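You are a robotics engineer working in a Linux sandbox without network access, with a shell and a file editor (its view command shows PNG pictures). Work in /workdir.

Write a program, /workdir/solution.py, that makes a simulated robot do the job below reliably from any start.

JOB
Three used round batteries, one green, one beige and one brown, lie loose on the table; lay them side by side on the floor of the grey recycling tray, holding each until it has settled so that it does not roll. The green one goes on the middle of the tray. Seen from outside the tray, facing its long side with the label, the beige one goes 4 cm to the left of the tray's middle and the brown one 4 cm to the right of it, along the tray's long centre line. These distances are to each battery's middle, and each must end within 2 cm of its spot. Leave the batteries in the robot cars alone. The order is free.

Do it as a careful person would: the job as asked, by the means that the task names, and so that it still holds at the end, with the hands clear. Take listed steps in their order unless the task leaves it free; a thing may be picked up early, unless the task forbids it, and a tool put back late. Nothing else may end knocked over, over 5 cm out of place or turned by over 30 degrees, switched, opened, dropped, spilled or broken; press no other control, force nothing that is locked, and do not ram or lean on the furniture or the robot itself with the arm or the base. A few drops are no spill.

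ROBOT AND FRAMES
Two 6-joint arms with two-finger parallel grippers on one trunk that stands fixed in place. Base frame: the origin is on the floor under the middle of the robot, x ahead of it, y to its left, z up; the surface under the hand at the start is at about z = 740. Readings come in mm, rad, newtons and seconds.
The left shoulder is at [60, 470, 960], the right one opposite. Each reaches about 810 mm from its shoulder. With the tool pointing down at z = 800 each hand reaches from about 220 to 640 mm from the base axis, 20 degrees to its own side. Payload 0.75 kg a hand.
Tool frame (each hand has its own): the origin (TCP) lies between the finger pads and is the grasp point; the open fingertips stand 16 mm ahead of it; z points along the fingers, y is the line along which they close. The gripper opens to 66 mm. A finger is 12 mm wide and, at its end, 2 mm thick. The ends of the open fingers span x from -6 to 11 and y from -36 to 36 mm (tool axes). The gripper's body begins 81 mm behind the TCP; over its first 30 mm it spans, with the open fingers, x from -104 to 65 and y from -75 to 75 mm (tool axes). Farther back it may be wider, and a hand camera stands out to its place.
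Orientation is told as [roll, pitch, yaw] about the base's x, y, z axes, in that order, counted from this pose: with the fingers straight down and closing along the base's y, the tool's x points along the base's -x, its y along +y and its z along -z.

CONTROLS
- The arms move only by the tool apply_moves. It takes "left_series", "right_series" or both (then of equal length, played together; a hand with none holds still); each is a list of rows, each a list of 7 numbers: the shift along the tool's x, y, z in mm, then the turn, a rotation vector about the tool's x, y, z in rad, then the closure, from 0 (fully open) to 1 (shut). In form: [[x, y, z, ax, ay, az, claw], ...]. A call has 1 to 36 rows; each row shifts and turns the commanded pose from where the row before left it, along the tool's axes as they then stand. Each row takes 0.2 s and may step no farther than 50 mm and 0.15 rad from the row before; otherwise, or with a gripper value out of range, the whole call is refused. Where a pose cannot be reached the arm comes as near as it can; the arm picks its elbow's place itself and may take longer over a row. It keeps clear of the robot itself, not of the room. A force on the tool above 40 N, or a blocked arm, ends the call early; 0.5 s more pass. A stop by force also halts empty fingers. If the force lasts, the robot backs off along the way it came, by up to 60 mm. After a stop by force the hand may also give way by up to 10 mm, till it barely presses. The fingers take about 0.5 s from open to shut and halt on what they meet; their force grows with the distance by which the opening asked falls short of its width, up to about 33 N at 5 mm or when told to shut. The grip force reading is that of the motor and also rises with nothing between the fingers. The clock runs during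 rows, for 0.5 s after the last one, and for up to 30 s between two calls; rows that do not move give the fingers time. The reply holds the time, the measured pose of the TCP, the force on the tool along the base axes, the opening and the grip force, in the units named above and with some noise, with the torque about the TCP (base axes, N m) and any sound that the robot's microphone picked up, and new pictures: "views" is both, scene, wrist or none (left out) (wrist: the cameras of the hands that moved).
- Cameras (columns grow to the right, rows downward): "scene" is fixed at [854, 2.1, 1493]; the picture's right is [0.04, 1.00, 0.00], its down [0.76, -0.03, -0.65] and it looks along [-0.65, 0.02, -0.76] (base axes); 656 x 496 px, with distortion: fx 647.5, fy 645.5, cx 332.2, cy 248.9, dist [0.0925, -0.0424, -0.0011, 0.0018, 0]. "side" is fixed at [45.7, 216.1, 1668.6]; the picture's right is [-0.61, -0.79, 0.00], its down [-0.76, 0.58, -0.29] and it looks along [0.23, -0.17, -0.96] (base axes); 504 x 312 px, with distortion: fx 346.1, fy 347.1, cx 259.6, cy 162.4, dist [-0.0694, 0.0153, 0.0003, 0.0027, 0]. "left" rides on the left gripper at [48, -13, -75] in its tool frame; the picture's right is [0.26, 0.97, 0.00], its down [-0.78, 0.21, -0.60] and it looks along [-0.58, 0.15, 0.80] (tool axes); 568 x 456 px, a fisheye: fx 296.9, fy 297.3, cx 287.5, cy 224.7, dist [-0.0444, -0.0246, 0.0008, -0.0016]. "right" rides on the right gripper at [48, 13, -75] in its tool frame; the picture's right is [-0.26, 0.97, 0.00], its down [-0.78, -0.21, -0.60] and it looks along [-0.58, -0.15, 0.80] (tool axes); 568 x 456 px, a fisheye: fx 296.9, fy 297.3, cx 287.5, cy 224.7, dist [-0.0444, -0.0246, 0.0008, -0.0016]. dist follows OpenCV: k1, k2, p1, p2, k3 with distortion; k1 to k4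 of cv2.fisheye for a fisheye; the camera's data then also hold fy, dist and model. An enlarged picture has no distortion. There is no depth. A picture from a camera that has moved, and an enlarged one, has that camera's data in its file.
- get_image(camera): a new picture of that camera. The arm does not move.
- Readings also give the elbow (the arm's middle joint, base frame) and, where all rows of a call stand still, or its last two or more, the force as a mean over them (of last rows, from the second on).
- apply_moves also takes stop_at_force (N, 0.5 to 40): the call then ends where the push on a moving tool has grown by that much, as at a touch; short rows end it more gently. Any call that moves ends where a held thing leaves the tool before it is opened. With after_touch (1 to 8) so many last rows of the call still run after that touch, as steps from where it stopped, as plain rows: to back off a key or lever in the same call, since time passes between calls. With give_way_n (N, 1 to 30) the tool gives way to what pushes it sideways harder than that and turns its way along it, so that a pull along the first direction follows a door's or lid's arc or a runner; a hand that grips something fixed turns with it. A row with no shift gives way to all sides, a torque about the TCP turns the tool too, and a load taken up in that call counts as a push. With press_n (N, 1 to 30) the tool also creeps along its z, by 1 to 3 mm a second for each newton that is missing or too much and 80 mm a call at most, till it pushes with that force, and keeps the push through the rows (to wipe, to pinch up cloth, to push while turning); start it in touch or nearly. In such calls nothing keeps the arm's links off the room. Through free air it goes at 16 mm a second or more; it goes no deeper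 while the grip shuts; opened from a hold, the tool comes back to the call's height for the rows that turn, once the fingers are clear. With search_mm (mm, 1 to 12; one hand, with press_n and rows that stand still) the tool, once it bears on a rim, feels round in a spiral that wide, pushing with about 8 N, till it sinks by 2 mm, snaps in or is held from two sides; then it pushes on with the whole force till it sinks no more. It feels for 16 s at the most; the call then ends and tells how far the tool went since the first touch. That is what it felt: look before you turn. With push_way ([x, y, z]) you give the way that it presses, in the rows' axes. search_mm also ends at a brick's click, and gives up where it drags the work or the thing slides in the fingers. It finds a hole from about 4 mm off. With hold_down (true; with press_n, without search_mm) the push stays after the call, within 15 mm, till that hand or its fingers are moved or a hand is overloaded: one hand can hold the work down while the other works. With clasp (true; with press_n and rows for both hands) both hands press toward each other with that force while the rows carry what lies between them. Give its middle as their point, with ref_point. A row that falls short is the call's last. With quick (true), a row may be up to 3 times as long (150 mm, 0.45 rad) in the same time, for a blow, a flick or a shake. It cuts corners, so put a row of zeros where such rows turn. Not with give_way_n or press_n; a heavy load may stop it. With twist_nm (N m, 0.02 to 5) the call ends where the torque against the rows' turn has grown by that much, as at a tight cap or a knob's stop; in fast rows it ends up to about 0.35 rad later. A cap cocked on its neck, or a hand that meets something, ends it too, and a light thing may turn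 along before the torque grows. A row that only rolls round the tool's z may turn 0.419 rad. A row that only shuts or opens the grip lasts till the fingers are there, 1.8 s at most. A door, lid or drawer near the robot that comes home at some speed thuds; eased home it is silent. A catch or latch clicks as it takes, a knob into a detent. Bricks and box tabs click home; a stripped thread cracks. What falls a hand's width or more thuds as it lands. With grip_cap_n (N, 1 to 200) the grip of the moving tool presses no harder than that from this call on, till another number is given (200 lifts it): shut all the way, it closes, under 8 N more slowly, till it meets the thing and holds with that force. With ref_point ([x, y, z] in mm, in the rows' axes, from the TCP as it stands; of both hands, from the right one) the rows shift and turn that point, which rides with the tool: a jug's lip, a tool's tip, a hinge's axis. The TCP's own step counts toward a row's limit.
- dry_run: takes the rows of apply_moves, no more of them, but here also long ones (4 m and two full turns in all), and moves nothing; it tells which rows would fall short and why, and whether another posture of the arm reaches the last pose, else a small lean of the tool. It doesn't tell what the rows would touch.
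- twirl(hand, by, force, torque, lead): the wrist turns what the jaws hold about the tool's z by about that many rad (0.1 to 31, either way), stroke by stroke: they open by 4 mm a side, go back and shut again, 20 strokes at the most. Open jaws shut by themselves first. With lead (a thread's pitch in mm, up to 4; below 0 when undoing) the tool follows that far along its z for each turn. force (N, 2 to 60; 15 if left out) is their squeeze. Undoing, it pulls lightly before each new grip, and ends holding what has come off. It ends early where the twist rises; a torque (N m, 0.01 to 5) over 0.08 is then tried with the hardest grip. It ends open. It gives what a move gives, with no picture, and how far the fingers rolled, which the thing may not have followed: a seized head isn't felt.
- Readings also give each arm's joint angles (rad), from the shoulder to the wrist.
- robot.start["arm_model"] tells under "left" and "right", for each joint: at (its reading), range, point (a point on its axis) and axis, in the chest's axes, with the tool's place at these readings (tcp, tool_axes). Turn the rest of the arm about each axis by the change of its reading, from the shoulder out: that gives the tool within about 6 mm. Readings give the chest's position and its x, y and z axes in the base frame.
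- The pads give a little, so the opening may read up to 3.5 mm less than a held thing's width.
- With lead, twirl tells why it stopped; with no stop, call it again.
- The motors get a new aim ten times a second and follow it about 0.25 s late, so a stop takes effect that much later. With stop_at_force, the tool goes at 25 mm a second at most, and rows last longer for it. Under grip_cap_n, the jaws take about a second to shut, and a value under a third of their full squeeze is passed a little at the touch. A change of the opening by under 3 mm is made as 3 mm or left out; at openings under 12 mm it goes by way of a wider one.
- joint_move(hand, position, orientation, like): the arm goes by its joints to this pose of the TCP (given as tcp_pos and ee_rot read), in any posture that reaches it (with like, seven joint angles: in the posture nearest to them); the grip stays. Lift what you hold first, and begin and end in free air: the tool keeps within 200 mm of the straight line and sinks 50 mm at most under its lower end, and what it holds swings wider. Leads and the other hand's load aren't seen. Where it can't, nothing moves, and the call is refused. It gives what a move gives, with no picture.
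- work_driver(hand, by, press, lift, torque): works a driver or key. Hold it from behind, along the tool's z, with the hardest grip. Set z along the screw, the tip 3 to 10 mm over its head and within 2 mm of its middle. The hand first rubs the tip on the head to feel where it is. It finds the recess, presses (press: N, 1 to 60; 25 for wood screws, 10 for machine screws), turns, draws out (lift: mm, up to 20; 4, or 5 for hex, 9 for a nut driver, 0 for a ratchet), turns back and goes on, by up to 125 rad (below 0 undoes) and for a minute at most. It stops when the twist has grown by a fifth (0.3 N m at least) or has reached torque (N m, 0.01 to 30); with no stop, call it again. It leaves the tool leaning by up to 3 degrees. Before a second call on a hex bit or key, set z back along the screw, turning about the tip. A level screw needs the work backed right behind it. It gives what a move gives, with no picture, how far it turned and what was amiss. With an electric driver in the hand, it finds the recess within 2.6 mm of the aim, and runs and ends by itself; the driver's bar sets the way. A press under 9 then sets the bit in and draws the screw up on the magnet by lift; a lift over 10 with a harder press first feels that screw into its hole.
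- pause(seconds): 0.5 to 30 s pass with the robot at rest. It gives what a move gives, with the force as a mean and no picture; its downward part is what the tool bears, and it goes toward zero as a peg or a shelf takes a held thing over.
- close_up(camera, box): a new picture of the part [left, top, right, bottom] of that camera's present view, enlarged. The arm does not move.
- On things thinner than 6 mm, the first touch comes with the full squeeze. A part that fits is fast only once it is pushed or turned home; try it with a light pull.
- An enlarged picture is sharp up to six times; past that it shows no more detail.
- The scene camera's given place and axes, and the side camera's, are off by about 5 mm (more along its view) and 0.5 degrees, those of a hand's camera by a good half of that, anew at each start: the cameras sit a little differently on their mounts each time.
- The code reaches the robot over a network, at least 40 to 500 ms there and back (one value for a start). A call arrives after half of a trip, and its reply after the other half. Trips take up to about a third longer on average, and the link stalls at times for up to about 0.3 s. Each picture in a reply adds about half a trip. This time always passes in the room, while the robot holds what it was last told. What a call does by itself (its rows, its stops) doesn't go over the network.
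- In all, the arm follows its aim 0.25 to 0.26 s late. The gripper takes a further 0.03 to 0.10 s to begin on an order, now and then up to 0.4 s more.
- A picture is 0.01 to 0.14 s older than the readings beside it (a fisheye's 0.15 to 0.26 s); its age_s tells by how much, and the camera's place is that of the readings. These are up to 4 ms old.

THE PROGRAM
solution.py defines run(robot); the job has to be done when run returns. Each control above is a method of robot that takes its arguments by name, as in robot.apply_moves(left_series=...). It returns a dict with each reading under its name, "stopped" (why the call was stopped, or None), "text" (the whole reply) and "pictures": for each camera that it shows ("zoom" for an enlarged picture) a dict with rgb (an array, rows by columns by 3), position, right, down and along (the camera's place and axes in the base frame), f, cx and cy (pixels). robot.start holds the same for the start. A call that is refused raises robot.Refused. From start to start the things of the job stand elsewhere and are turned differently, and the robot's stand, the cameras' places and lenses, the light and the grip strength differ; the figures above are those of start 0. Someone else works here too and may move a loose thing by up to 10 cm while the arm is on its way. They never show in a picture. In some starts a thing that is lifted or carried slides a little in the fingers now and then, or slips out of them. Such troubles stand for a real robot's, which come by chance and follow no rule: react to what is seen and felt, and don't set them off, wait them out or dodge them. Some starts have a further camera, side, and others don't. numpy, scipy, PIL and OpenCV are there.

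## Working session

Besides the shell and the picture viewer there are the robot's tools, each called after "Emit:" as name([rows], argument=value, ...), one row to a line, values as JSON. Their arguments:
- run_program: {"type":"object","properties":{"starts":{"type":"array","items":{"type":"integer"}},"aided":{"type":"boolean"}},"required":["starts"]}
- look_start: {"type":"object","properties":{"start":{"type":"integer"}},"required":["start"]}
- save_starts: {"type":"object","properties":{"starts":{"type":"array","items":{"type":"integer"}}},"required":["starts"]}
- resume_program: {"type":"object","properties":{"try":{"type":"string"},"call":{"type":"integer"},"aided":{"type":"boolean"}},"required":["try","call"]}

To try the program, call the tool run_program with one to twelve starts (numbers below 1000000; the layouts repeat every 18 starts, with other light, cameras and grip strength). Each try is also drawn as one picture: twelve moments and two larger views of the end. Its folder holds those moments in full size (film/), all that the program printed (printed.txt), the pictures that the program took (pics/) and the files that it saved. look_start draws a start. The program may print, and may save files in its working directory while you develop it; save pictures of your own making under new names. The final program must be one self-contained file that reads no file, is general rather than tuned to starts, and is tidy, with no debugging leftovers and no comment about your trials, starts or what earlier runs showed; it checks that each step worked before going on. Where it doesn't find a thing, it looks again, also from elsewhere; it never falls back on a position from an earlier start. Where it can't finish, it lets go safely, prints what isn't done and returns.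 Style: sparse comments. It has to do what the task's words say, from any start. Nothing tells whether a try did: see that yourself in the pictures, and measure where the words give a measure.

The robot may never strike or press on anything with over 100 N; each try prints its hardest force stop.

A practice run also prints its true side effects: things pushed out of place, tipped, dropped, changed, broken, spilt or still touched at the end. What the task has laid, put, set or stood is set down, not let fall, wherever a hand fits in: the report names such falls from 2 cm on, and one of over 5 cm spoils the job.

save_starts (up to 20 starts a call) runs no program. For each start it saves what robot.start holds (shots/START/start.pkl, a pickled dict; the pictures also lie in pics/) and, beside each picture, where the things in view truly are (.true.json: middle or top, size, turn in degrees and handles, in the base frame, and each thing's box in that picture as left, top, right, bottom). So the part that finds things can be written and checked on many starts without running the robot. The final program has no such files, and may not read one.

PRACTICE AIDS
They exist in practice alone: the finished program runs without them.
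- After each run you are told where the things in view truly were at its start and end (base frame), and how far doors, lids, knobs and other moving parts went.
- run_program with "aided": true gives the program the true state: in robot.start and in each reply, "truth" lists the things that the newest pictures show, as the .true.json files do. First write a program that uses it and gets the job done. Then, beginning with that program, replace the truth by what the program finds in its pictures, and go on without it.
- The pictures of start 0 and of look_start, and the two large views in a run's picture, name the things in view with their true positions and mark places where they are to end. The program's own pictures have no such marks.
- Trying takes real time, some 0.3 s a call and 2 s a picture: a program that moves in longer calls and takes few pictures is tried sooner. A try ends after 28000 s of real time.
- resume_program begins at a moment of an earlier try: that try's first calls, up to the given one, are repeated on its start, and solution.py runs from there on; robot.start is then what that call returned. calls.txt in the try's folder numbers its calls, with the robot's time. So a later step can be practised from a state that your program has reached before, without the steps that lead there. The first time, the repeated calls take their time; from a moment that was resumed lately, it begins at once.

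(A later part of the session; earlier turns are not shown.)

```bash
cd /workdir && cat src/vision.py
```

```text
# ---------------------------------------------------------------- pictures

# Hue (degrees), hue tolerance, and least and greatest saturation of each sleeve against the table.
SLEEVES = {"green": (-145, 30, 0.2, 2.0), "brown": (-36, 19, 0.1, 0.62), "beige": (-86, 26, 0.065, 0.34)}
# Cross-sections of a finger: tool z, least and greatest x, thickness.
FINGER = [(17, -6, 6, 3), (-35, -14, 17, 18), (-35, -14, 20, 26), (-68, -14, 26, 34)]


def grid(x_range, y_range, z, pitch):
    x, y = np.meshgrid(np.arange(*x_range, pitch), np.arange(*y_range, pitch), indexing="ij")
    return np.dstack([x, y, np.full_like(x, z)]).astype(float)


def blur(image, sigma):
    return cv2.GaussianBlur(image.astype(np.float32), (0, 0), sigma)


def disc(radius):
    return cv2.getStructuringElement(cv2.MORPH_ELLIPSE, (2 * radius + 1,) * 2)


class View:
    """A picture with its camera; `arm` is given for a hand's camera."""

    def __init__(self, picture, arm=None):
        self.lens, self.arm = picture, arm
        self.origin = np.array(picture["position"], float)
        self.axes = np.array([picture[key] for key in ("right", "down", "along")], float)
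        self.pivot = self.origin if arm is None else arm.place
        self.rgb = blur(picture["rgb"], 0.7)
        self.clear = np.ones(self.rgb.shape[:2], np.float32)
        if arm is not None:
            self.hide_fingers(arm)
        colours, clear = self.sample(grid(*WORK_AREA, TABLE, 6))
        colours = colours[clear] if clear.sum() > 50 else self.rgb.reshape(-1, 3)
        bright = colours[:, 1] >= 0.75 * np.percentile(colours[:, 1], 90)
        self.white = np.maximum(np.median(colours[bright], axis=0), 20)
        unclipped = bright & (colours.max(axis=1) < 250)
        if unclipped.sum() > 30:
            self.white = self.white[1] * np.median((colours[unclipped] + 1) / (colours[unclipped, 1:2] + 1), axis=0)

    def hide_fingers(self, arm):
        hidden = np.zeros(self.clear.shape, np.uint8)
        for side, part in itertools.product((1, -1), (FINGER[:2], FINGER[2:])):
            corners = [[x, side * (arm.gap / 2 + y), z - GRASP_AHEAD]
                       for z, back, front, thick in part for x in (back, front) for y in (0, thick)]
            pixels = self.project(arm.place + np.array(corners) @ arm.axes.T)[0]
            cv2.fillConvexPoly(hidden, cv2.convexHull(pixels.astype(np.int32)), 1)
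        dark = self.rgb.max(axis=2) < 0.45 * np.percentile(self.rgb.max(axis=2), 90)
        hidden = cv2.erode(hidden, disc(14)) | (cv2.dilate(hidden, disc(14)) & dark)
        self.clear = 1 - cv2.dilate(hidden, disc(2)).astype(np.float32)

    def corrected(self, error):
        """This view with its camera leant about the base's x and y and raised."""
        view, spin = copy.copy(self), turn([*error[:2], 0])
        view.origin = self.pivot + spin @ (self.origin - self.pivot) + error[2] * UP
        view.axes = self.axes @ spin.T
        return view

    def project(self, points):
        x, y, z = np.moveaxis((points - self.origin) @ self.axes.T, -1, 0)
        k = np.r_[self.lens["dist"], 0] if self.lens.get("dist") is not None else np.zeros(5)
        radius = np.hypot(x, y) + 1e-9
        angle = np.arctan2(radius, z)
        if self.lens.get("model") == "fisheye":
            scale = angle * np.polyval([k[3], k[2], k[1], k[0], 1], angle ** 2) / radius
            x, y, ahead = x * scale, y * scale, angle < 1.03
        else:
            x, y, ahead = x / np.maximum(z, 1), y / np.maximum(z, 1), angle < 0.85
            r2 = x * x + y * y
            scale = np.polyval([k[4], k[1], k[0], 1], r2)
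            x, y = (x * scale + 2 * k[2] * x * y + k[3] * (r2 + 2 * x * x),
                    y * scale + 2 * k[3] * x * y + k[2] * (r2 + 2 * y * y))
        pixels = [self.lens["f"] * x + self.lens["cx"], self.lens.get("fy", self.lens["f"]) * y + self.lens["cy"]]
        return np.clip(np.stack(pixels, -1), -5000, 5000).astype(np.float32), ahead

    def sample(self, points):
        """Colours at a 2-D array of points, and which of them the camera can see."""
        pixels, ahead = self.project(points)
        clear = cv2.remap(self.clear, pixels, None, cv2.INTER_LINEAR) > 0.99
        return cv2.remap(self.rgb, pixels, None, cv2.INTER_LINEAR, borderMode=cv2.BORDER_REPLICATE), clear & ahead

    def tones(self, points, sigma=1.0):
        """Brightness and colour (red and blue against green) relative to the table's."""
        colours, clear = self.sample(points)
        logs = blur(np.log(colours / self.white + 0.03), sigma)
        return np.exp(logs[..., 1]) - 0.03, logs[..., 0] - logs[..., 1], logs[..., 2] - logs[..., 1], clear

    def grain(self, place):
        """Millimetres to a pixel at this place."""
        return norm(place - self.origin) / self.lens["f"]

    def cells(self):
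        """The matches for a loose battery of each colour."""
        points = grid(*WORK_AREA, CELL_HEIGHT, 1)
        light, red, blue, clear = self.tones(points, 1.2)
        saturation, hue = np.hypot(red, blue), np.degrees(np.arctan2(blue, red))
        plain = (saturation < 0.1) & (light > 0.3)
        found = {name: [] for name in SLEEVES}
        for name, (own_hue, spread, least, most) in SLEEVES.items():
            lit = light > 0.45 if name == "beige" else light > 0.09
            mask = (abs(wrap(hue - own_hue, 360)) < spread) & (saturation > least) & lit & clear
            mask = cv2.morphologyEx(mask.astype(np.uint8), cv2.MORPH_CLOSE, disc(3))
            count, labels, boxes, _ = cv2.connectedComponentsWithStats(cv2.morphologyEx(mask, cv2.MORPH_OPEN, disc(1)))
            for label in range(1, count):
                left, top, wide, high, area = boxes[label]
                if not 200 < area < 2200:
                    continue
                box = np.s_[max(top - 15, 0):top + high + 15, max(left - 15, 0):left + wide + 15]
                blob = (labels[box] == label).astype(np.uint8)
                if np.median(saturation[box][blob > 0]) > most:
                    continue
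                # Print leaves notches in a sleeve's colour.
                cv2.fillConvexPoly(blob, cv2.convexHull(cv2.findNonZero(blob)), 1)
                ring = (cv2.dilate(blob, disc(12)) > cv2.dilate(blob, disc(5))) & clear[box]
                edge = cv2.dilate(blob, disc(3)) > blob
                cell = self.measure_cell(points[box][blob > 0])
                alone = np.clip((plain[box][ring].sum() / max(ring.sum(), 1) - 0.2) / 0.6, 0, 1)
                score = cell.score * alone * clear[box][edge].mean() ** 2 * min(area / blob.sum() / 0.7, 1) ** 2
                if self.arm is not None:
                    score *= np.clip((320 - norm((cell.place - self.pivot)[:2])) / 120, 0, 1)
                if score > 0.25:
                    found[name].append(cell._replace(score=score))
        return found

    def measure_cell(self, points):
        place = points.mean(axis=0)
        spread, ways = np.linalg.eigh(np.cov(points[:, :2].T))
        width, length = np.sqrt(12 * spread)
        heading = np.arctan2(ways[1, 1], ways[0, 1])
        sight = self.origin - place
        slant = np.hypot(1, sight @ unit(heading + np.pi / 2) / sight[2])
        slack = 1 + 0.2 * self.grain(place) + 0.004 * norm(sight[:2]) * (self.arm is not None)
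        misfit = np.array([(length - CELL_LENGTH) / 7, (width / slant - 2 * CELL_RADIUS) / 3.5]) / slack
        filled = min(len(points) / (0.92 * width * length), 1)
        return Thing(place, heading, np.exp(-0.5 * misfit @ misfit) * filled ** 3)

    def tray(self, guess=None):
        """The grey tray; its heading is the one nearest the guess, up to half a turn."""
        fits = [] if guess is None else [self.fit_tray(guess)]
        if not fits or fits[0].score < 0.7:
            for place in self.grey_patches():
                rough = [self.fit_tray(Thing(place, heading), stages=(7,))
                         for heading in np.arange(4) * np.pi / 4]
                fits.append(self.fit_tray(max(rough, key=lambda fit: fit.score)))
                if fits[-1].score > 0.7:
                    break
        tray = max(fits, key=lambda fit: fit.score, default=None)
        if tray is None or tray.score < 0.55:
            return None
        near = 0 if guess is None else guess.heading
        return tray._replace(heading=near + wrap(tray.heading - near, np.pi))

    def grey_patches(self):
        """Places that are grey and have table on two opposite sides."""
        points = grid(*WORK_AREA, TABLE + TRAY_HEIGHT / 2, 4)
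        light, red, blue, clear = self.tones(points, 0.5)
        neutral = clear & (np.hypot(red + 0.02, blue - 0.02) < 0.07)
        grey, table = blur(neutral & (light > 0.33) & (light < 0.76), 8), blur(neutral & (light > 0.76), 6)
        shifts = [24 * unit(angle)[:2] for angle in np.arange(6) * np.pi / 6]
        flanked = np.mean([shift(table, way, order=0) * shift(table, -way, order=0) for way in shifts], axis=0)
        match = grey ** 2 * (flanked + 0.05 * blur(table, 22))
        for _ in range(3):
            at = np.unravel_index(match.argmax(), match.shape)
            if match[at] > 0.002:
                yield np.r_[points[at][:2], TABLE]
            match[norm(points - points[at], axis=2) < 70] = 0

    def draw_tray(self, rays, fit, soft):
        """The brightness that a tray would give these rays, and how far it covers them."""
        view = self.corrected(fit[3:6])
        frame = turn(UP * fit[2])
        origin, sights = (view.origin - [*fit[:2], TABLE]) @ frame, rays @ view.axes @ frame
        slopes = sights[..., :2] / np.minimum(sights[..., 2:], -1e-3)

        def outside(height, inset):
            past = abs(origin[:2] + slopes * (height - origin[2])) - [TRAY_LENGTH / 2 - 8.5 - inset, TRAY_WIDTH / 2 - 8.5 - inset]
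            x, y = past[..., 0], past[..., 1]
            return np.hypot(np.maximum(x, 0), np.maximum(y, 0)) + np.minimum(np.maximum(x, y), 0) - 8

        def paint(below, distance, shade):
            return below + (shade - below) * (0.5 - 0.5 * np.tanh(distance / soft))

        rim, base, floor = outside(TRAY_HEIGHT, 0), outside(0, 4), outside(2, 6.5)
        body = np.minimum(np.minimum(rim, base), outside(TRAY_HEIGHT / 2, 2))
        light = paint(paint(1 - 0.4 * np.exp(-np.maximum(base, 0) / 8), body, 0.42), rim, 0.56)
        inner = paint(0.37, floor, 0.62 - 0.16 * np.exp(np.minimum(floor, 0) / 10))
        return paint(light, rim + 2.5, inner), body

    def fit_tray(self, guess, stages=(7, 3, 1.5)):
        """Fit the tray's place and heading together with the camera's error and the light."""
        doubt = np.array([0.001, 0.001, 2, 0.3] if self.arm is None else [0.05, 0.05, 4, 0.3])
        fit = np.r_[guess.place[:2], guess.heading, 0, 0, 0, 0]
        nudges = np.diag([0.3, 0.3, 0.003, 0.001, 0.001, 0.3, 0.01])
        for pitch in stages:
            view = self.corrected(fit[3:6])
            points = grid((-110, 111), (-90, 91), TRAY_HEIGHT / 2, pitch) @ turn(UP * fit[2]).T + [*fit[:2], TABLE]
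            light, red, blue, clear = view.tones(points, 0.6)
            usable = clear & (np.hypot(red + 0.015, blue - 0.015) < 0.085) & (light > 0.17)
            rays = (points - view.origin) @ view.axes.T
            soft = np.hypot(0.8 * pitch, self.grain(guess.place))

            def misses(fit):
                drawn = np.minimum(self.draw_tray(rays[usable], fit, soft)[0] * np.exp(fit[6]), 255 / self.white[1])
                return (drawn - light[usable]) / 0.08

            for _ in range(8):
                miss = misses(fit)
                slopes = np.array([(misses(fit + nudge) - miss) / nudge.sum() for nudge in nudges])
                weighted = slopes / (1 + miss ** 2 / pitch) ** 2 * (pitch / 12) ** 2
                prior = np.r_[1e-3, 1e-3, 1, doubt ** -2]
                step = np.linalg.solve(weighted @ slopes.T + np.diag(prior), weighted @ miss + prior * np.r_[0, 0, 0, fit[3:]])
                fit = fit - step * min(1.3, 2 * pitch / (norm(step[:2]) + 1e-9))
        body = self.draw_tray(rays, fit, soft)[1]
        match = np.zeros(light.shape)
        match[usable] = np.exp(-0.5 * (misses(fit) / 1.3) ** 2)
        tray, border = clear & (body < 0), clear & (body > 0) & (body < 20)
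        shown = min(tray.sum() / (body < 0).sum() / 0.45, 1) if tray.any() else 0
        score = shown * match[tray].sum() / (tray.sum() + 1) * min(match[border].sum() / (border.sum() + 1) / 0.6, 1)
        return Thing(np.r_[fit[:2], TABLE], fit[2], score * np.exp(-np.maximum(abs(fit[3:] / doubt) - 3, 0).sum()), fit[3:6])

    def wall(self, tray, side):
        """How much brighter a long wall's middle is than its ends, and how many pixels high it shows."""
        view, along, out = self.corrected(tray.error), unit(tray.heading), unit(tray.heading + side * np.pi / 2)
        middle = tray.place + out * (TRAY_WIDTH / 2 - 2.5) + UP * TRAY_HEIGHT / 2
        sight = (view.origin - middle) / norm(view.origin - middle)
        height = TRAY_HEIGHT * sight @ (out - 0.18 * UP)
        across = np.cross(sight, along) / norm(np.cross(sight, along))
        rows, columns = np.mgrid[-6:6.1:0.5, -52:53]
        light, red, blue, clear = view.tones(middle + rows[..., None] * across + columns[..., None] * along, 1.5)
        parts = np.s_[:, :20], np.s_[:, 32:73], np.s_[:, -20:]
        usable = clear & (np.hypot(red, blue) < 0.12) & (light > 0.15)
        shown = np.min([usable[part].mean(axis=1) for part in parts], axis=0) > 0.7
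        if height < 2 or shown.mean() < 0.6:
            return 0.0, 0.0
        left, centre, right = (np.average(light[part][shown], 1, usable[part][shown]) for part in parts)
        return (centre / np.maximum(left, right)).max() - 1, height / self.grain(middle)

    def label_vote(self, tray):
        """Up to 1 where the label is to the right of the tray's heading, down to -1 where it is to the left."""
        vote = 0.0
        for side in (1, -1):
            contrast, pixels = self.wall(tray, side)
            vote -= side * np.clip((contrast - 0.14) / 0.1, -1, 1) * np.clip((pixels - 3) / 6, 0, 1)
        return vote

    def bare(self, points, pitch):
        """Where a grid of points shows bare table."""
        light, red, blue, clear = self.tones(points, 1.5 / pitch)
        around = cv2.morphologyEx(light * clear, cv2.MORPH_CLOSE, disc(int(40 / pitch)))
        return clear & (light > np.maximum(0.8 * around, 0.68)) & (np.hypot(red, blue) < 0.07)
```

```bash
cd /workdir && cat src/job.py; cat src/debug.py
```

```text
# ---------------------------------------------------------------- the job

def agree(one, other, distance=32.0, angle=0.35):
    return norm((one.place - other.place)[:2]) < distance and abs(wrap(one.heading - other.heading, np.pi)) < angle


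def offset(thing, places):
    """How far places lie from a thing's middle, along it and across it."""
    return ((places - thing.place) @ turn(UP * thing.heading))[..., :2]


def spot(tray, name):
    return Thing(np.r_[(tray.place + SPOTS[name] * unit(tray.heading))[:2], CELL_HEIGHT], tray.heading + np.pi / 2)


def plan_move(arm, name, cell, goal, margin=0.0, stay=False):
    """Both grips share their pitch, so that the battery is level at either end."""
    ends = arm.holds(cell, margin, stay), arm.holds(goal, margin)
    costs = ends[0][0] + ends[1][0]
    pitch = costs.argmin()
    pick, put = (hand_axes(headings[pitch], PITCHES[pitch], rolls[pitch]) for _, headings, rolls in ends)
    return Plan(costs[pitch], arm, name, pitch, pick, put, None)


class Job:
    def __init__(self, robot):
        self.robot = robot
        self.arms = {side: Arm(robot, side) for side in ("left", "right")}
        self.cameras = [camera for camera in robot.start["pictures"] if camera not in self.arms]
        self.known = {}
        self.decoys = {name: [] for name in ("tray", *SPOTS)}
        self.laid = set()
        self.label_read = False
        self.origin = None
        self.searches = 0
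        self.overview = []

    # -------- looking

    def look(self, camera):
        return View(self.robot.get_image(camera=camera)["pictures"][camera], self.arms.get(camera))

    def forget(self, name):
        """Drop a sighting that a closer look has not borne out."""
        if name in self.known:
            self.decoys[name].append(self.known.pop(name))
        self.laid.discard(name)
        if name == "tray":
            self.laid.clear()
            self.label_read = False

    def take_in(self, views, names):
        """Take over what distant views show of things that are unknown or no longer where they were."""
        cells = [view.cells() for view in views]
        for name in names:
            old = self.known.get(name)
            seen = [view.tray(old) for view in views] if name == "tray" else sum((found[name] for found in cells), [])
            seen = [thing for thing in seen if thing]
            if old and any(agree(old, thing) for thing in seen):
                continue
            seen = [thing for thing in seen if not any(agree(thing, decoy, 22) for decoy in self.decoys[name])]
            if seen:
                self.forget(name)
                self.known[name] = max(seen, key=lambda thing: thing.score)

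    def survey(self):
        self.overview = [self.look(camera) for camera in self.cameras]
        self.take_in(self.overview, self.decoys)

    def search(self):
        """Sweep the table with the hands' cameras till something that is missing turns up."""
        missing = [name for name in self.decoys if name not in self.known]
        for distance, angle in ((470, 0.95), (450, 0.4), (300, 0.7), (330, 0.0)):
            for arm in self.arms.values():
                way = -arm.sign * angle
                arm.move(arm.shoulder * [1, 1, 0] + distance * unit(way) + (TABLE + 160) * UP, hand_axes(way))
                self.take_in([self.look(camera) for camera in (arm.side, *self.cameras)], missing)
                arm.park()
                if any(name in self.known for name in missing):
                    return
        self.searches += 1
        for name in missing:
            self.decoys[name].clear()

    def sight_tray(self, view):
        """Follow the tray in a close view."""
        tray = view.tray(self.known["tray"])
        if tray:
            if not agree(tray, self.known["tray"]):
                self.forget("tray")
            self.known["tray"] = tray
        return tray

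    def label_poses(self):
        tray, poses = self.known["tray"], []
        for arm, side, distance, skew in itertools.product(self.arms.values(), (1, -1), (120, 100, 85), (0, 0.4, -0.4)):
            out = tray.heading + side * np.pi / 2
            pose = tray.place + distance * unit(out) + 68 * UP, hand_axes(out + np.pi + skew)
            if arm.stretch(*pose) < REACH and abs(arm.wrist_turn(*pose)) < 2.7 and pose[0][0] > TRUNK - 20:
                poses.append((abs(skew) + (120 - distance) / 50 + arm.stretch(*pose) / 1000, side, arm, pose))
        for side in sorted({pose[1] for pose in poses}, key=lambda s: min(p[0] for p in poses if p[1] == s)):
            for _, _, arm, pose in sorted((p for p in poses if p[1] == side), key=lambda p: p[0]):
                if arm.can_follow([pose]):
                    yield arm, pose
                    break

    def read_label(self):
        """Turn the tray's heading so that it points to the right for someone facing the label."""
        old = self.known["tray"]
        trays = [(view, view.tray(old)) for view in self.overview]
        vote = sum(view.label_vote(tray) for view, tray in trays if tray and agree(tray, old))
        for arm, pose in self.label_poses() if abs(vote) < 0.8 else ():
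            arm.move(*pose)
            view = self.look(arm.side)
            arm.park()
            tray = self.sight_tray(view)
            if tray and not agree(tray, old):
                raise Setback("the tray is not where it seemed to be")
            vote += view.label_vote(tray) if tray else 0
            if abs(vote) >= 0.8:
                break
        if abs(vote) < 0.4:
            self.forget("tray")
            raise Setback("the tray's label could not be made out")
        tray = self.known["tray"]
        self.known["tray"] = tray._replace(heading=tray.heading + np.pi * (vote < 0))
        self.label_read = True

    def glance(self, arm):
        """The batteries near the hand; over the tray, also note which of them are on their spots."""
        view, tray = self.look(arm.side), None
        if norm((arm.place - self.known["tray"].place)[:2]) < 110 and arm.place[2] > CELL_HEIGHT + CARRY + 10:
            tray = self.sight_tray(view)
        found = (view.corrected(tray.error) if tray else view).cells()
        cells = {name: max(seen, key=lambda cell: cell.score) for name, seen in found.items() if seen}
        for name, cell in cells.items():
            if tray and self.label_read and norm(offset(tray, cell.place)) < 90:
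                self.known[name] = cell
                self.laid.discard(name)
                if agree(cell, spot(tray, name), TOLERANCE):
                    self.laid.add(name)
        return cells

    def watch(self, arm, name):
        """A battery as the hand's camera shows it once it lies still, or None."""
        last = self.glance(arm).get(name)
        for _ in range(8):
            self.robot.pause(seconds=0.6)
            cell = self.glance(arm).get(name)
            if not cell and not last:
                return None
            if cell and last and agree(cell, last, 1.2, 0.06):
                self.known[name] = cell
                return cell
            last = cell
        self.laid.discard(name)
        raise Setback(f"the {name} battery does not lie still")

    # -------- planning

    def blocked(self, name):
        goal = spot(self.known["tray"], name)
        others = [self.known[other] for other in SPOTS if other != name and other in self.known]
        return any((abs(offset(goal, cell.place + end * unit(cell.heading))) < [34, 22]).all()
                   for cell in others for end in (-22, -11, 0, 11, 22))

    def plan_relay(self, name, onward):
        """A move to free table; with `onward`, to where an arm can take the battery on to its spot."""
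        cell, tray, pitch = self.known[name], self.known["tray"], 3
        points = grid(*WORK_AREA, TABLE, pitch)
        own = (abs(offset(cell, points)) < [38, 24]).all(axis=2)
        clear_of_tray = (abs(offset(tray, points)) > [TRAY_LENGTH / 2, TRAY_WIDTH / 2]).any(axis=2)
        free = [np.pad((view.bare(points, pitch) | own) & clear_of_tray, 1).astype(np.uint8) for view in self.overview]
        room = pitch * np.max([cv2.distanceTransform(mask, cv2.DIST_L2, 5)[1:-1, 1:-1] for mask in free], axis=0)
        sources = [(arm, arm.holds(cell, 8)[0]) for arm in self.arms.values()]
        goals = [(arm, arm.holds(spot(tray, name), 8)[0]) for arm in self.arms.values()]
        options = []
        for index in 4 * np.argwhere(room[::4, ::4] > 32):
            place = np.r_[points[tuple(index)][:2], CELL_HEIGHT]
            if onward and max(norm(place - arm.shoulder) for arm in self.arms.values()) > REACH + 130:
                continue
            for heading in np.arange(6) * np.pi / 6:
                ends = index + np.outer([1, -1], unit(heading)[:2]) * CELL_LENGTH / 2 / pitch
                spare = min(room[tuple(index)] - 20, map_coordinates(room, ends.T, order=1).min() - CELL_RADIUS)
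                if spare < 12:
                    continue
                here = {arm: arm.strains(place, heading, 10).min(axis=(1, 2)) for arm in self.arms.values()}
                cost = (max(36 - spare, 0) / 8) ** 2 + norm(place - cell.place) / 200 + 4
                cost += min((here[arm] + costs).min() for arm, costs in goals) if onward else 0
                options += [(cost + (here[arm] + costs).min(), arm, Thing(place, heading)) for arm, costs in sources]
        if options:
            cost, arm, relay = min(options, key=lambda option: option[0])
            yield plan_move(arm, name, cell, relay)._replace(cost=cost, relay=relay)

    def choose(self):
        """The easiest move that brings a battery nearer its spot, or None."""
        todo = [name for name in SPOTS if name in self.known and name not in self.laid]
        ready = [name for name in todo if not self.blocked(name)]
        plans = [plan_move(arm, name, self.known[name], spot(self.known["tray"], name), 8)
                 for name in ready for arm in self.arms.values()]
        if min((plan.cost for plan in plans), default=np.inf) > 6:
            inside = [name for name in todo if norm(offset(self.known["tray"], self.known[name].place)) < 80]
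            plans += [plan for name in ready or inside for plan in self.plan_relay(name, bool(ready))]
        for plan in sorted(plans, key=lambda plan: plan.cost):
            if np.isfinite(plan.cost):
                start, end, arm = self.known[plan.name].place, self.goal(plan).place, plan.arm
                if arm.can_follow([arm.above(start, plan.pick, HOVER), (start - 8 * UP, plan.pick),
                                   (start + CARRY * UP, plan.pick), (end + CARRY * UP, plan.put), (end - 4 * UP, plan.put)]):
                    return plan
        return None

    def goal(self, plan):
        return plan.relay or spot(self.known["tray"], plan.name)

    # -------- handling

    def line_up(self, plan):
        """Bring the open fingers over the battery by the hand's camera; None if it is already on its spot."""
        arm, name, height = plan.arm, plan.name, HOVER
        for _ in range(9):
            aim = self.known[name]
            arm.move(*arm.above(aim.place, plan.pick, height), step=30 if height > LOW else 15)
            cell = self.watch(arm, name)
            if name in self.laid:
                return None
            if not cell:
                if height == HIGH:
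                    self.forget(name)
                    raise Setback(f"the {name} battery is not where it was seen")
                height = HOVER if height == LOW else HIGH
                arm.rise(CARRY)
                arm.opening = FULL_OPENING
                continue
            pointed = arm.place + arm.axes[:, 2] * (CELL_HEIGHT - arm.place[2]) / arm.axes[2, 2]
            if height == LOW and agree(cell, aim, 6, 0.08) and (abs(offset(cell, pointed)) < [5, 2.5]).all():
                return plan
            plan = plan_move(arm, name, cell, self.goal(plan), stay=True)._replace(relay=plan.relay)
            if not np.isfinite(plan.cost):
                raise Setback(f"the {name} battery needs another approach")
            if agree(cell, aim, 25, 0.3) and norm(turn_vector(plan.pick @ arm.axes.T)) < 0.4 and height < HIGH:
                height, arm.opening = LOW, self.opening_for(cell)
            else:
                height = HOVER
                arm.rise(HOVER)
        raise Setback(f"the hand could not be lined up with the {name} battery")

    def opening_for(self, cell):
        """As wide as the room on both sides of the battery allows."""
        points = cell.place + grid((-12, 13), (-30, 31), TABLE - CELL_HEIGHT, 3) @ turn(UP * cell.heading).T
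        beside = np.r_[0:4, -4:0]
        roomy = any(view.bare(points, 3)[:, beside].all() for view in self.overview)
        return 36.0 if roomy else 30.0

    def pick(self, plan):
        arm, name, opening = plan.arm, plan.name, plan.arm.opening
        cell = self.known[name]
        arm.move(cell.place - NEAR * arm.aim[1][:, 2], step=8)
        arm.feel_down(CELL_HEIGHT - 20)
        seen = self.glance(arm).get(name, cell)
        askew = abs(wrap(seen.heading - cell.heading, np.pi)) > 0.25 or (abs(offset(seen, arm.place)) > [15, 8]).any()
        if askew or arm.place[2] > CELL_HEIGHT + 12:
            raise Setback(f"the fingers did not come down on both sides of the {name} battery")
        self.origin = arm.place, arm.aim[1]
        arm.grip(0, 5)
        for _ in range(3):
            if arm.gap > 2 * CELL_RADIUS + 2:
                arm.move(arm.place + 1.5 * UP)
        if abs(arm.gap - 2 * CELL_RADIUS + 1) > 3:
            arm.grip(opening)
            raise Setback(f"the fingers did not close on the {name} battery")
        del self.known[name]
        arm.move(arm.place + CARRY * UP, step=10)

    def carry(self, plan):
        """Bring the battery over its goal, following the tray by the hand's camera."""
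        arm = plan.arm
        for attempt in range(6):
            goal = self.goal(plan)
            costs, headings, rolls = arm.holds(goal, stay=attempt > 0)
            if not np.isfinite(costs[plan.pitch]):
                raise Setback(f"the {plan.name} battery's spot needs another grip")
            axes = hand_axes(headings[plan.pitch], PITCHES[plan.pitch], rolls[plan.pitch])
            arm.move(goal.place + CARRY * UP, axes, step=24)
            if not arm.holding():
                raise Setback(f"the {plan.name} battery slipped out")
            if plan.relay:
                return goal.place, axes
            if not self.sight_tray(self.look(arm.side)):
                self.take_in([self.look(camera) for camera in self.cameras], ["tray"])
            elif agree(self.goal(plan), goal, 6, 0.06):
                return self.goal(plan).place, axes
        raise Setback("the tray could not be made out from above")

    def set_down(self, arm, place, axes, highest=12.0):
        arm.move(place - NEAR * axes[:, 2], axes, step=8)
        arm.feel_down(CELL_HEIGHT - 20)
        if arm.place[2] > CELL_HEIGHT + highest:
            raise Setback("something is under the battery")
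        self.robot.pause(seconds=1.0)
        # The fingers stay close on both sides till the battery has come to rest.
        arm.grip(19, 8)
        arm.grip(26, 4)
        arm.move(arm.place - 20 * axes[:, 2], step=5)
        arm.rise(CARRY + 5)
        arm.opening = FULL_OPENING

    def transfer(self, plan):
        plan = self.line_up(plan)
        if plan:
            self.pick(plan)
            place, axes = self.carry(plan)
            self.set_down(plan.arm, place, axes)
            self.known[plan.name] = self.goal(plan)
            self.decoys[plan.name].clear()
            plan.arm.move(*plan.arm.above(place, axes, HOVER + 15))
            self.watch(plan.arm, plan.name)

    def clear_hands(self, highest=12.0):
        """Put back what a hand still holds and take both hands out of the way."""
        for arm in self.arms.values():
            if not arm.in_step:
                if arm.place[2] < CELL_HEIGHT + LOW:
                    arm.play([(arm.place + LOW * share * UP, arm.axes) for share in (0.3, 0.6, 1, 1)])
                arm.synchronise()
            if arm.holding():
                place, axes = self.origin
                arm.rise(CARRY)
                arm.move(place + CARRY * UP, axes, step=24)
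                self.set_down(arm, place, axes, highest)
            arm.park()

    def advance(self):
        """One round of looking and acting. False when there is nothing more to do."""
        self.clear_hands()
        self.survey()
        if len(self.laid) == len(SPOTS):
            return False
        if "tray" in self.known:
            if not self.label_read:
                self.read_label()
            plan = self.choose()
            if plan:
                self.transfer(plan)
                return True
        if len(self.known) == len(self.decoys) or self.searches >= 2:
            return False
        self.search()
        return True


def run(robot):
    job = Job(robot)
    job.take_in([View(robot.start["pictures"][camera]) for camera in job.cameras], job.decoys)
    for _ in range(20):
        try:
            if not job.advance():
                break
        except (Setback, robot.Refused) as setback:
            print(f"Setback: {setback}")
    for _ in range(2):
        try:
            job.clear_hands(highest=np.inf)
            break
        except (Setback, robot.Refused) as setback:
            print(f"Setback: {setback}")
    undone = [name for name in SPOTS if name not in job.laid]
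    print(f"Not done: not seen on its spot in the tray: {', '.join(undone)}." if undone else "All three batteries are laid.")


import pickle as _pk, types as _ty
np.set_printoptions(precision=1, suppress=True, linewidth=200)
_LOG = []; _S = {'t': 0, 'truth': None}
_F = open('debug.txt', 'w'); _print = print
def _p(*a): _print(f"[{_S['t']:.0f}]", *a, file=_F, flush=True)
def print(*a): _print(*a); _p('PRINT', *a)
def _th(t): return None if t is None else f"{t.place[:2]} {np.degrees(t.heading):.0f}d s{t.score:.2f}"
def _wrap(cls, name, before=None, after=None):
    f = getattr(cls, name)
    def g(self, *a, **k):
        if before: before(self, *a, **k)
        r = f(self, *a, **k)
        if after: after(self, r, *a, **k)
        return r
    setattr(cls, name, g)
def _read(self, reply):
    _S['t'] = reply.get('t', 0)
_wrap(Arm, 'read', _read)
def _look(self, camera):
    r = self.robot.get_image(camera=camera); a = self.arms.get(camera); _S['truth'] = r.get('truth')
    _LOG.append((f"{_S['t']:.0f}", camera, r['pictures'][camera], r.get('truth'), {s: (a.place, a.axes, a.gap) for s, a in self.arms.items()}))
    return View(r['pictures'][camera], a)
Job.look = _look
_wrap(Job, 'survey', None, lambda s, r: _p('survey', {n: _th(t) for n, t in s.known.items()}, s.laid))
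_wrap(Job, 'search', lambda s: _p('SEARCH'))
_wrap(Job, 'forget', lambda s, n: n in s.known and _p('FORGET', n, _th(s.known[n])))
_wrap(View, 'label_vote', None, lambda s, r, t: _p('vote', s.arm and s.arm.side, f'{r:.2f}', np.round([s.wall(t, 1), s.wall(t, -1)], 2).tolist(), _th(t)))
def _ang(R): return np.degrees(split_axes(R)[0][:2]), round(np.degrees(split_axes(R)[1]))
_wrap(Job, 'choose', None, lambda s, r: _p('PLAN', r and (r.name, r.arm.side, round(r.cost, 1), round(np.degrees(PITCHES[r.pitch])), *_ang(r.pick), *_ang(r.put), _th(r.relay))))
_wrap(Arm, 'can_follow', None, lambda s, r, p: r or _p('CANNOT', s.side, [q[0] for q in p]))
_wrap(Job, 'sight_tray', None, lambda s, r, v: _p(f'  #{len(_LOG)-1} tray', _th(r), r and np.r_[np.degrees(r.error[:2]), r.error[2]]))
def _gl(s, r, arm):
    _p(f'  #{len(_LOG)-1} at', arm.place, 'err', arm.place - arm.aim[0], f'gap {arm.gap:.0f}', {n: _th(t) + f' off{offset(t, arm.place)}' for n, t in r.items() if norm(t.place - arm.place) < 140}, s.laid or '')
_wrap(Job, 'glance', None, _gl)
_wrap(Arm, 'feel_down', None, lambda s, r, l: _p('  touch', s.place, 'err', s.place - s.aim[0], f'gap {s.gap:.1f}'))
_wrap(Arm, 'grip', None, lambda s, r, o, *a: o == 0 and _p('  shut', s.place, f'gap {s.gap:.1f}'))
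_run = run
def run(robot):
    try: _run(robot)
    finally:
        for e in _LOG: e[2]['rgb'] = cv2.imencode('.png', e[2]['rgb'])[1]
        _pk.dump(_LOG, open('log.pkl', 'wb'))
```

```bash
cd /workdir && cat lg.py; cat t8.py; cat dv.py; cat tv.py; cat cache.py; cat t3.py; cat t6.py; ls runs; nproc
```

```text
import pickle,sys,types,glob
from dv import *
def load(run):
    L=pickle.load(open(glob.glob(f'runs/{run}/log.pkl')[0],'rb'))
    for e in L:
        if e[2]['rgb'].ndim<3: e[2]['rgb']=cv2.imdecode(e[2]['rgb'],1)
    return L
def mkview(e):
    tag,cam,pic,truth,arms=e
    arm=None
    if cam in arms:
        p,a,g=arms[cam];arm=types.SimpleNamespace(place=p,axes=a,gap=g,side=cam)
    return View(pic,arm)
if __name__=='__main__':
    ims=[];lab=[]
    for a in sys.argv[1:]:
        run,idx=a.split(':');L=load(run)
        for i in map(int,idx.split(',')):
            v=mkview(L[i]);t=v.tray();f=best(v);print(run,i,L[i][1],v.white,t and (t.place[:2],round(np.degrees(t.heading)),round(t.score,2),np.degrees(t.error[:2]),round(t.error[2])),{n:round(c.score,2) for n,c in f.items()})
            ims.append(draw(v,t,False,f));lab.append(f'{run} {i}')
    mosaic(ims,'/tmp/a.png',min(4,len(ims)),labels=lab)
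from lg import *
for run in sys.argv[1:]:
  L=load(run);s=''
  for i,e in enumerate(L):
    if e[1] not in e[4]: continue
    v=mkview(e)
    if v.arm.gap<20: continue
    f=best(v);s+=f" {i}:"+','.join(f"{n[:2]}{c.score:.2f}" for n,c in f.items() if norm(c.place-v.arm.place)<150)
  print(run,s)
from tv import *
from mos import mosaic
def draw(v,t,crop=True,cells={}):
    im=np.ascontiguousarray(v.lens['rgb'][...,::-1]);im=cv2.resize(im,None,fx=2,fy=2,interpolation=cv2.INTER_CUBIC)
    w=v if t is None else v.corrected(t.error)
    for n,c in cells.items():
        u=w.project(c.place+np.linspace(-25,25,11)[:,None]*unit(c.heading))[0]*2+.5
        for a in u: cv2.circle(im,(int(a[0]),int(a[1])),2,(255,0,255),-1)
    if t is None: return cv2.resize(im,(500,400))
    P=np.array([[x,s*54.5,22] for x in range(-66,67,4) for s in(1,-1)]+[[s*74.5,y,22] for y in range(-46,47,4) for s in(1,-1)])
    u=w.project(t.place+P@turn(UP*t.heading).T)[0]*2+.5
    for a in u: cv2.circle(im,(int(round(a[0])),int(round(a[1]))),1 if crop else 2,(0,0,255),-1)
    if crop:
        l,tp=np.maximum(u.min(0)-50,0).astype(int);r,b=(u.max(0)+50).astype(int);im=im[tp:b,l:r]
    return cv2.resize(im,(500,400),interpolation=cv2.INTER_AREA) if im.size else np.zeros((400,500,3),np.uint8)
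if __name__=='__main__':
    ims=[];lab=[]
    for a in sys.argv[1:]:
        s,c=a.split(':');v=views(int(s))[c];t0=time.time();x=v.tray();B,tr=named(truth(int(s)))
        print(a,tr['centre'],tr['yaw'],list(v.grey_patches()),x and (x.place[:2],round(np.degrees(x.heading)),round(x.score,2),np.degrees(x.error[:2]),round(x.error[2])),round(time.time()-t0,2))
        ims.append(draw(v,x));lab.append(a)
    mosaic(ims,'/tmp/a.png',4,labels=lab)
import pickle,sys,time,types
exec(open('src/head.py').read()+open('src/motion.py').read()+open('src/vision.py').read())
from ov import truth
np.set_printoptions(precision=1,suppress=True,linewidth=200)
def named(T):
    B={('green' if t['name'][0]=='r' else 'beige' if t['centre'][1]>100 else 'brown'):t for t in T if t['name'] in('alkaline battery','rechargeable battery')}
    return B,[t for t in T if t['name']=='grey recycling tray'][0]
def views(s):
    d=pickle.load(open(f'shots/{s}/start.pkl','rb'));rb=types.SimpleNamespace(start=d)
    return {c:View(p,Arm(rb,c) if c in('left','right') else None) for c,p in d['pictures'].items()}
def best(v): return {n:max(l,key=lambda c:c.score) for n,l in v.cells().items() if l}
def one(s):
    B,tr=named(truth(s));out=[]
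    for c,v in views(s).items():
        if c in('left','right'): continue
        F=v.cells();t=v.tray()
        for n in B:
            vis=v.sample(np.array([[B[n]['centre']]]))[1].all()
            for f in F[n]: out.append((s,c,n,norm((f.place-B[n]['centre'])[:2]),np.degrees(wrap(f.heading-np.pi/2,np.pi)),f.score,f.place))
            if vis and not F[n]: out.append((s,c,n,np.nan,np.nan,0,None))
        if t: out.append((s,c,'tray',norm((t.place-tr['centre'])[:2]),np.degrees(wrap(t.heading-np.radians(tr['yaw']),np.pi)),t.score,t.place))
        else: out.append((s,c,'tray',np.nan,np.nan,0,None))
    return out
if __name__=='__main__':
    from multiprocessing import Pool
    cv2.setNumThreads(1)
    t0=time.time();R=sum(Pool(2).map(one,range(int(sys.argv[1]),int(sys.argv[2]))),[]);print(time.time()-t0)
    for cams in(['scene'],['side']):
        for n in('green','brown','beige','tray'):
            r=[x for x in R if x[1] in cams and x[2]==n];e=np.array([x[3:6] for x in r]);ok=e[:,0]<30
            print(cams,n,ok.sum(),'err',np.percentile(e[ok,0],[50,90,100]),'yaw',np.percentile(abs(e[ok,1]),[50,90,100]),'score',100*np.percentile(e[ok,2],[0,10,50]),'miss',[x[0] for x in r if np.isnan(x[3])])
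            for x in r:
                if x[3]>30 or abs(x[4])>15: print('    BAD',x[:3],np.array(x[3:5]),round(x[5],2),x[6])
from tv import *
def one(s):
    B,tr=named(truth(s));out={}
    for c,v in views(s).items():
        t=v.tray(Tray(np.r_[tr['centre'][:2],740.],np.radians(tr['yaw']),1,np.zeros(3)))
        out[c]=t and tuple(t)
    return out
if __name__=='__main__':
    from multiprocessing import Pool
    cv2.setNumThreads(1)
    pickle.dump(Pool(2).map(one,range(78)),open('/tmp/trays.pkl','wb'))
from dv import *
T=pickle.load(open('/tmp/trays.pkl','rb'));R=[]
for s in range(78):
    for c,v in views(s).items():
        if T[s][c] is None: continue
        t=Tray(*T[s][c])
        for side in(-1,1):
            k,res=v.label(t,side)
            if res>0: R.append((side,c in('left','right'),round(res,1),round(k,2),s,c,round(t.score,2)))
for side in(-1,1):
  for w in(False,True):
    print('label' if side<0 else 'plain','wrist' if w else 'fixed',' '.join(f'{r[2]}:{r[3]:.2f}'+(f'({r[4]})' if (r[3]<.12)==(side<0) and r[2]>2.5 else '') for r in sorted(R) if r[:2]==(side,w)))
from lg import *
L=load('003_start0');v=mkview(L[3]);t=v.tray(Tray(np.array([369,47,740.]),np.radians(64),1,np.zeros(3)));print(t,v.label(t,1),v.label(t,-1))
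from tv import *
exec(open('src/job.py').read())
class R:
    def __init__(s,d): s.start=d
    def dry_run(s,**k): return {'text':'ok'}
for s in range(18):
    d=pickle.load(open(f'shots/{s}/start.pkl','rb'));j=Job(R(d));j.overview=[View(d['pictures'][c]) for c in j.cameras];j.take_in(j.overview,j.decoys)
    B,tr=named(truth(s));t=j.known['tray'];j.known['tray']=t._replace(heading=t.heading+np.pi*(abs(wrap(t.heading-np.radians(tr['yaw'])))>1.5))
    out=f"{s} label {[(a.side[0],p[0][:2].round().tolist()) for a,p in j.label_poses()]}";t0=time.time()
    for _ in range(6):
        p=j.choose()
        if not p: break
        ro=lambda R:round(np.degrees(np.arcsin(R[2,1])))
        out+=f" | {p.name} {p.arm.side[0]} c{p.cost:.1f} p{np.degrees(PITCHES[p.pitch]):.0f} r{ro(p.pick)},{ro(p.put)}"+(f" ->{p.relay.place[:2]} {np.degrees(p.relay.heading):.0f}" if p.relay else '')
        j.known[p.name]=j.goal(p)
        if not p.relay: j.laid.add(p.name)
    print(out,'' if len(j.laid)==3 else 'FAIL',round(time.time()-t0,1))
002_start0
003_start0
004_start0
004_start9
008_start10
009_start10
010_start10
011_start0
011_start14
011_start8
012_start0
2
```

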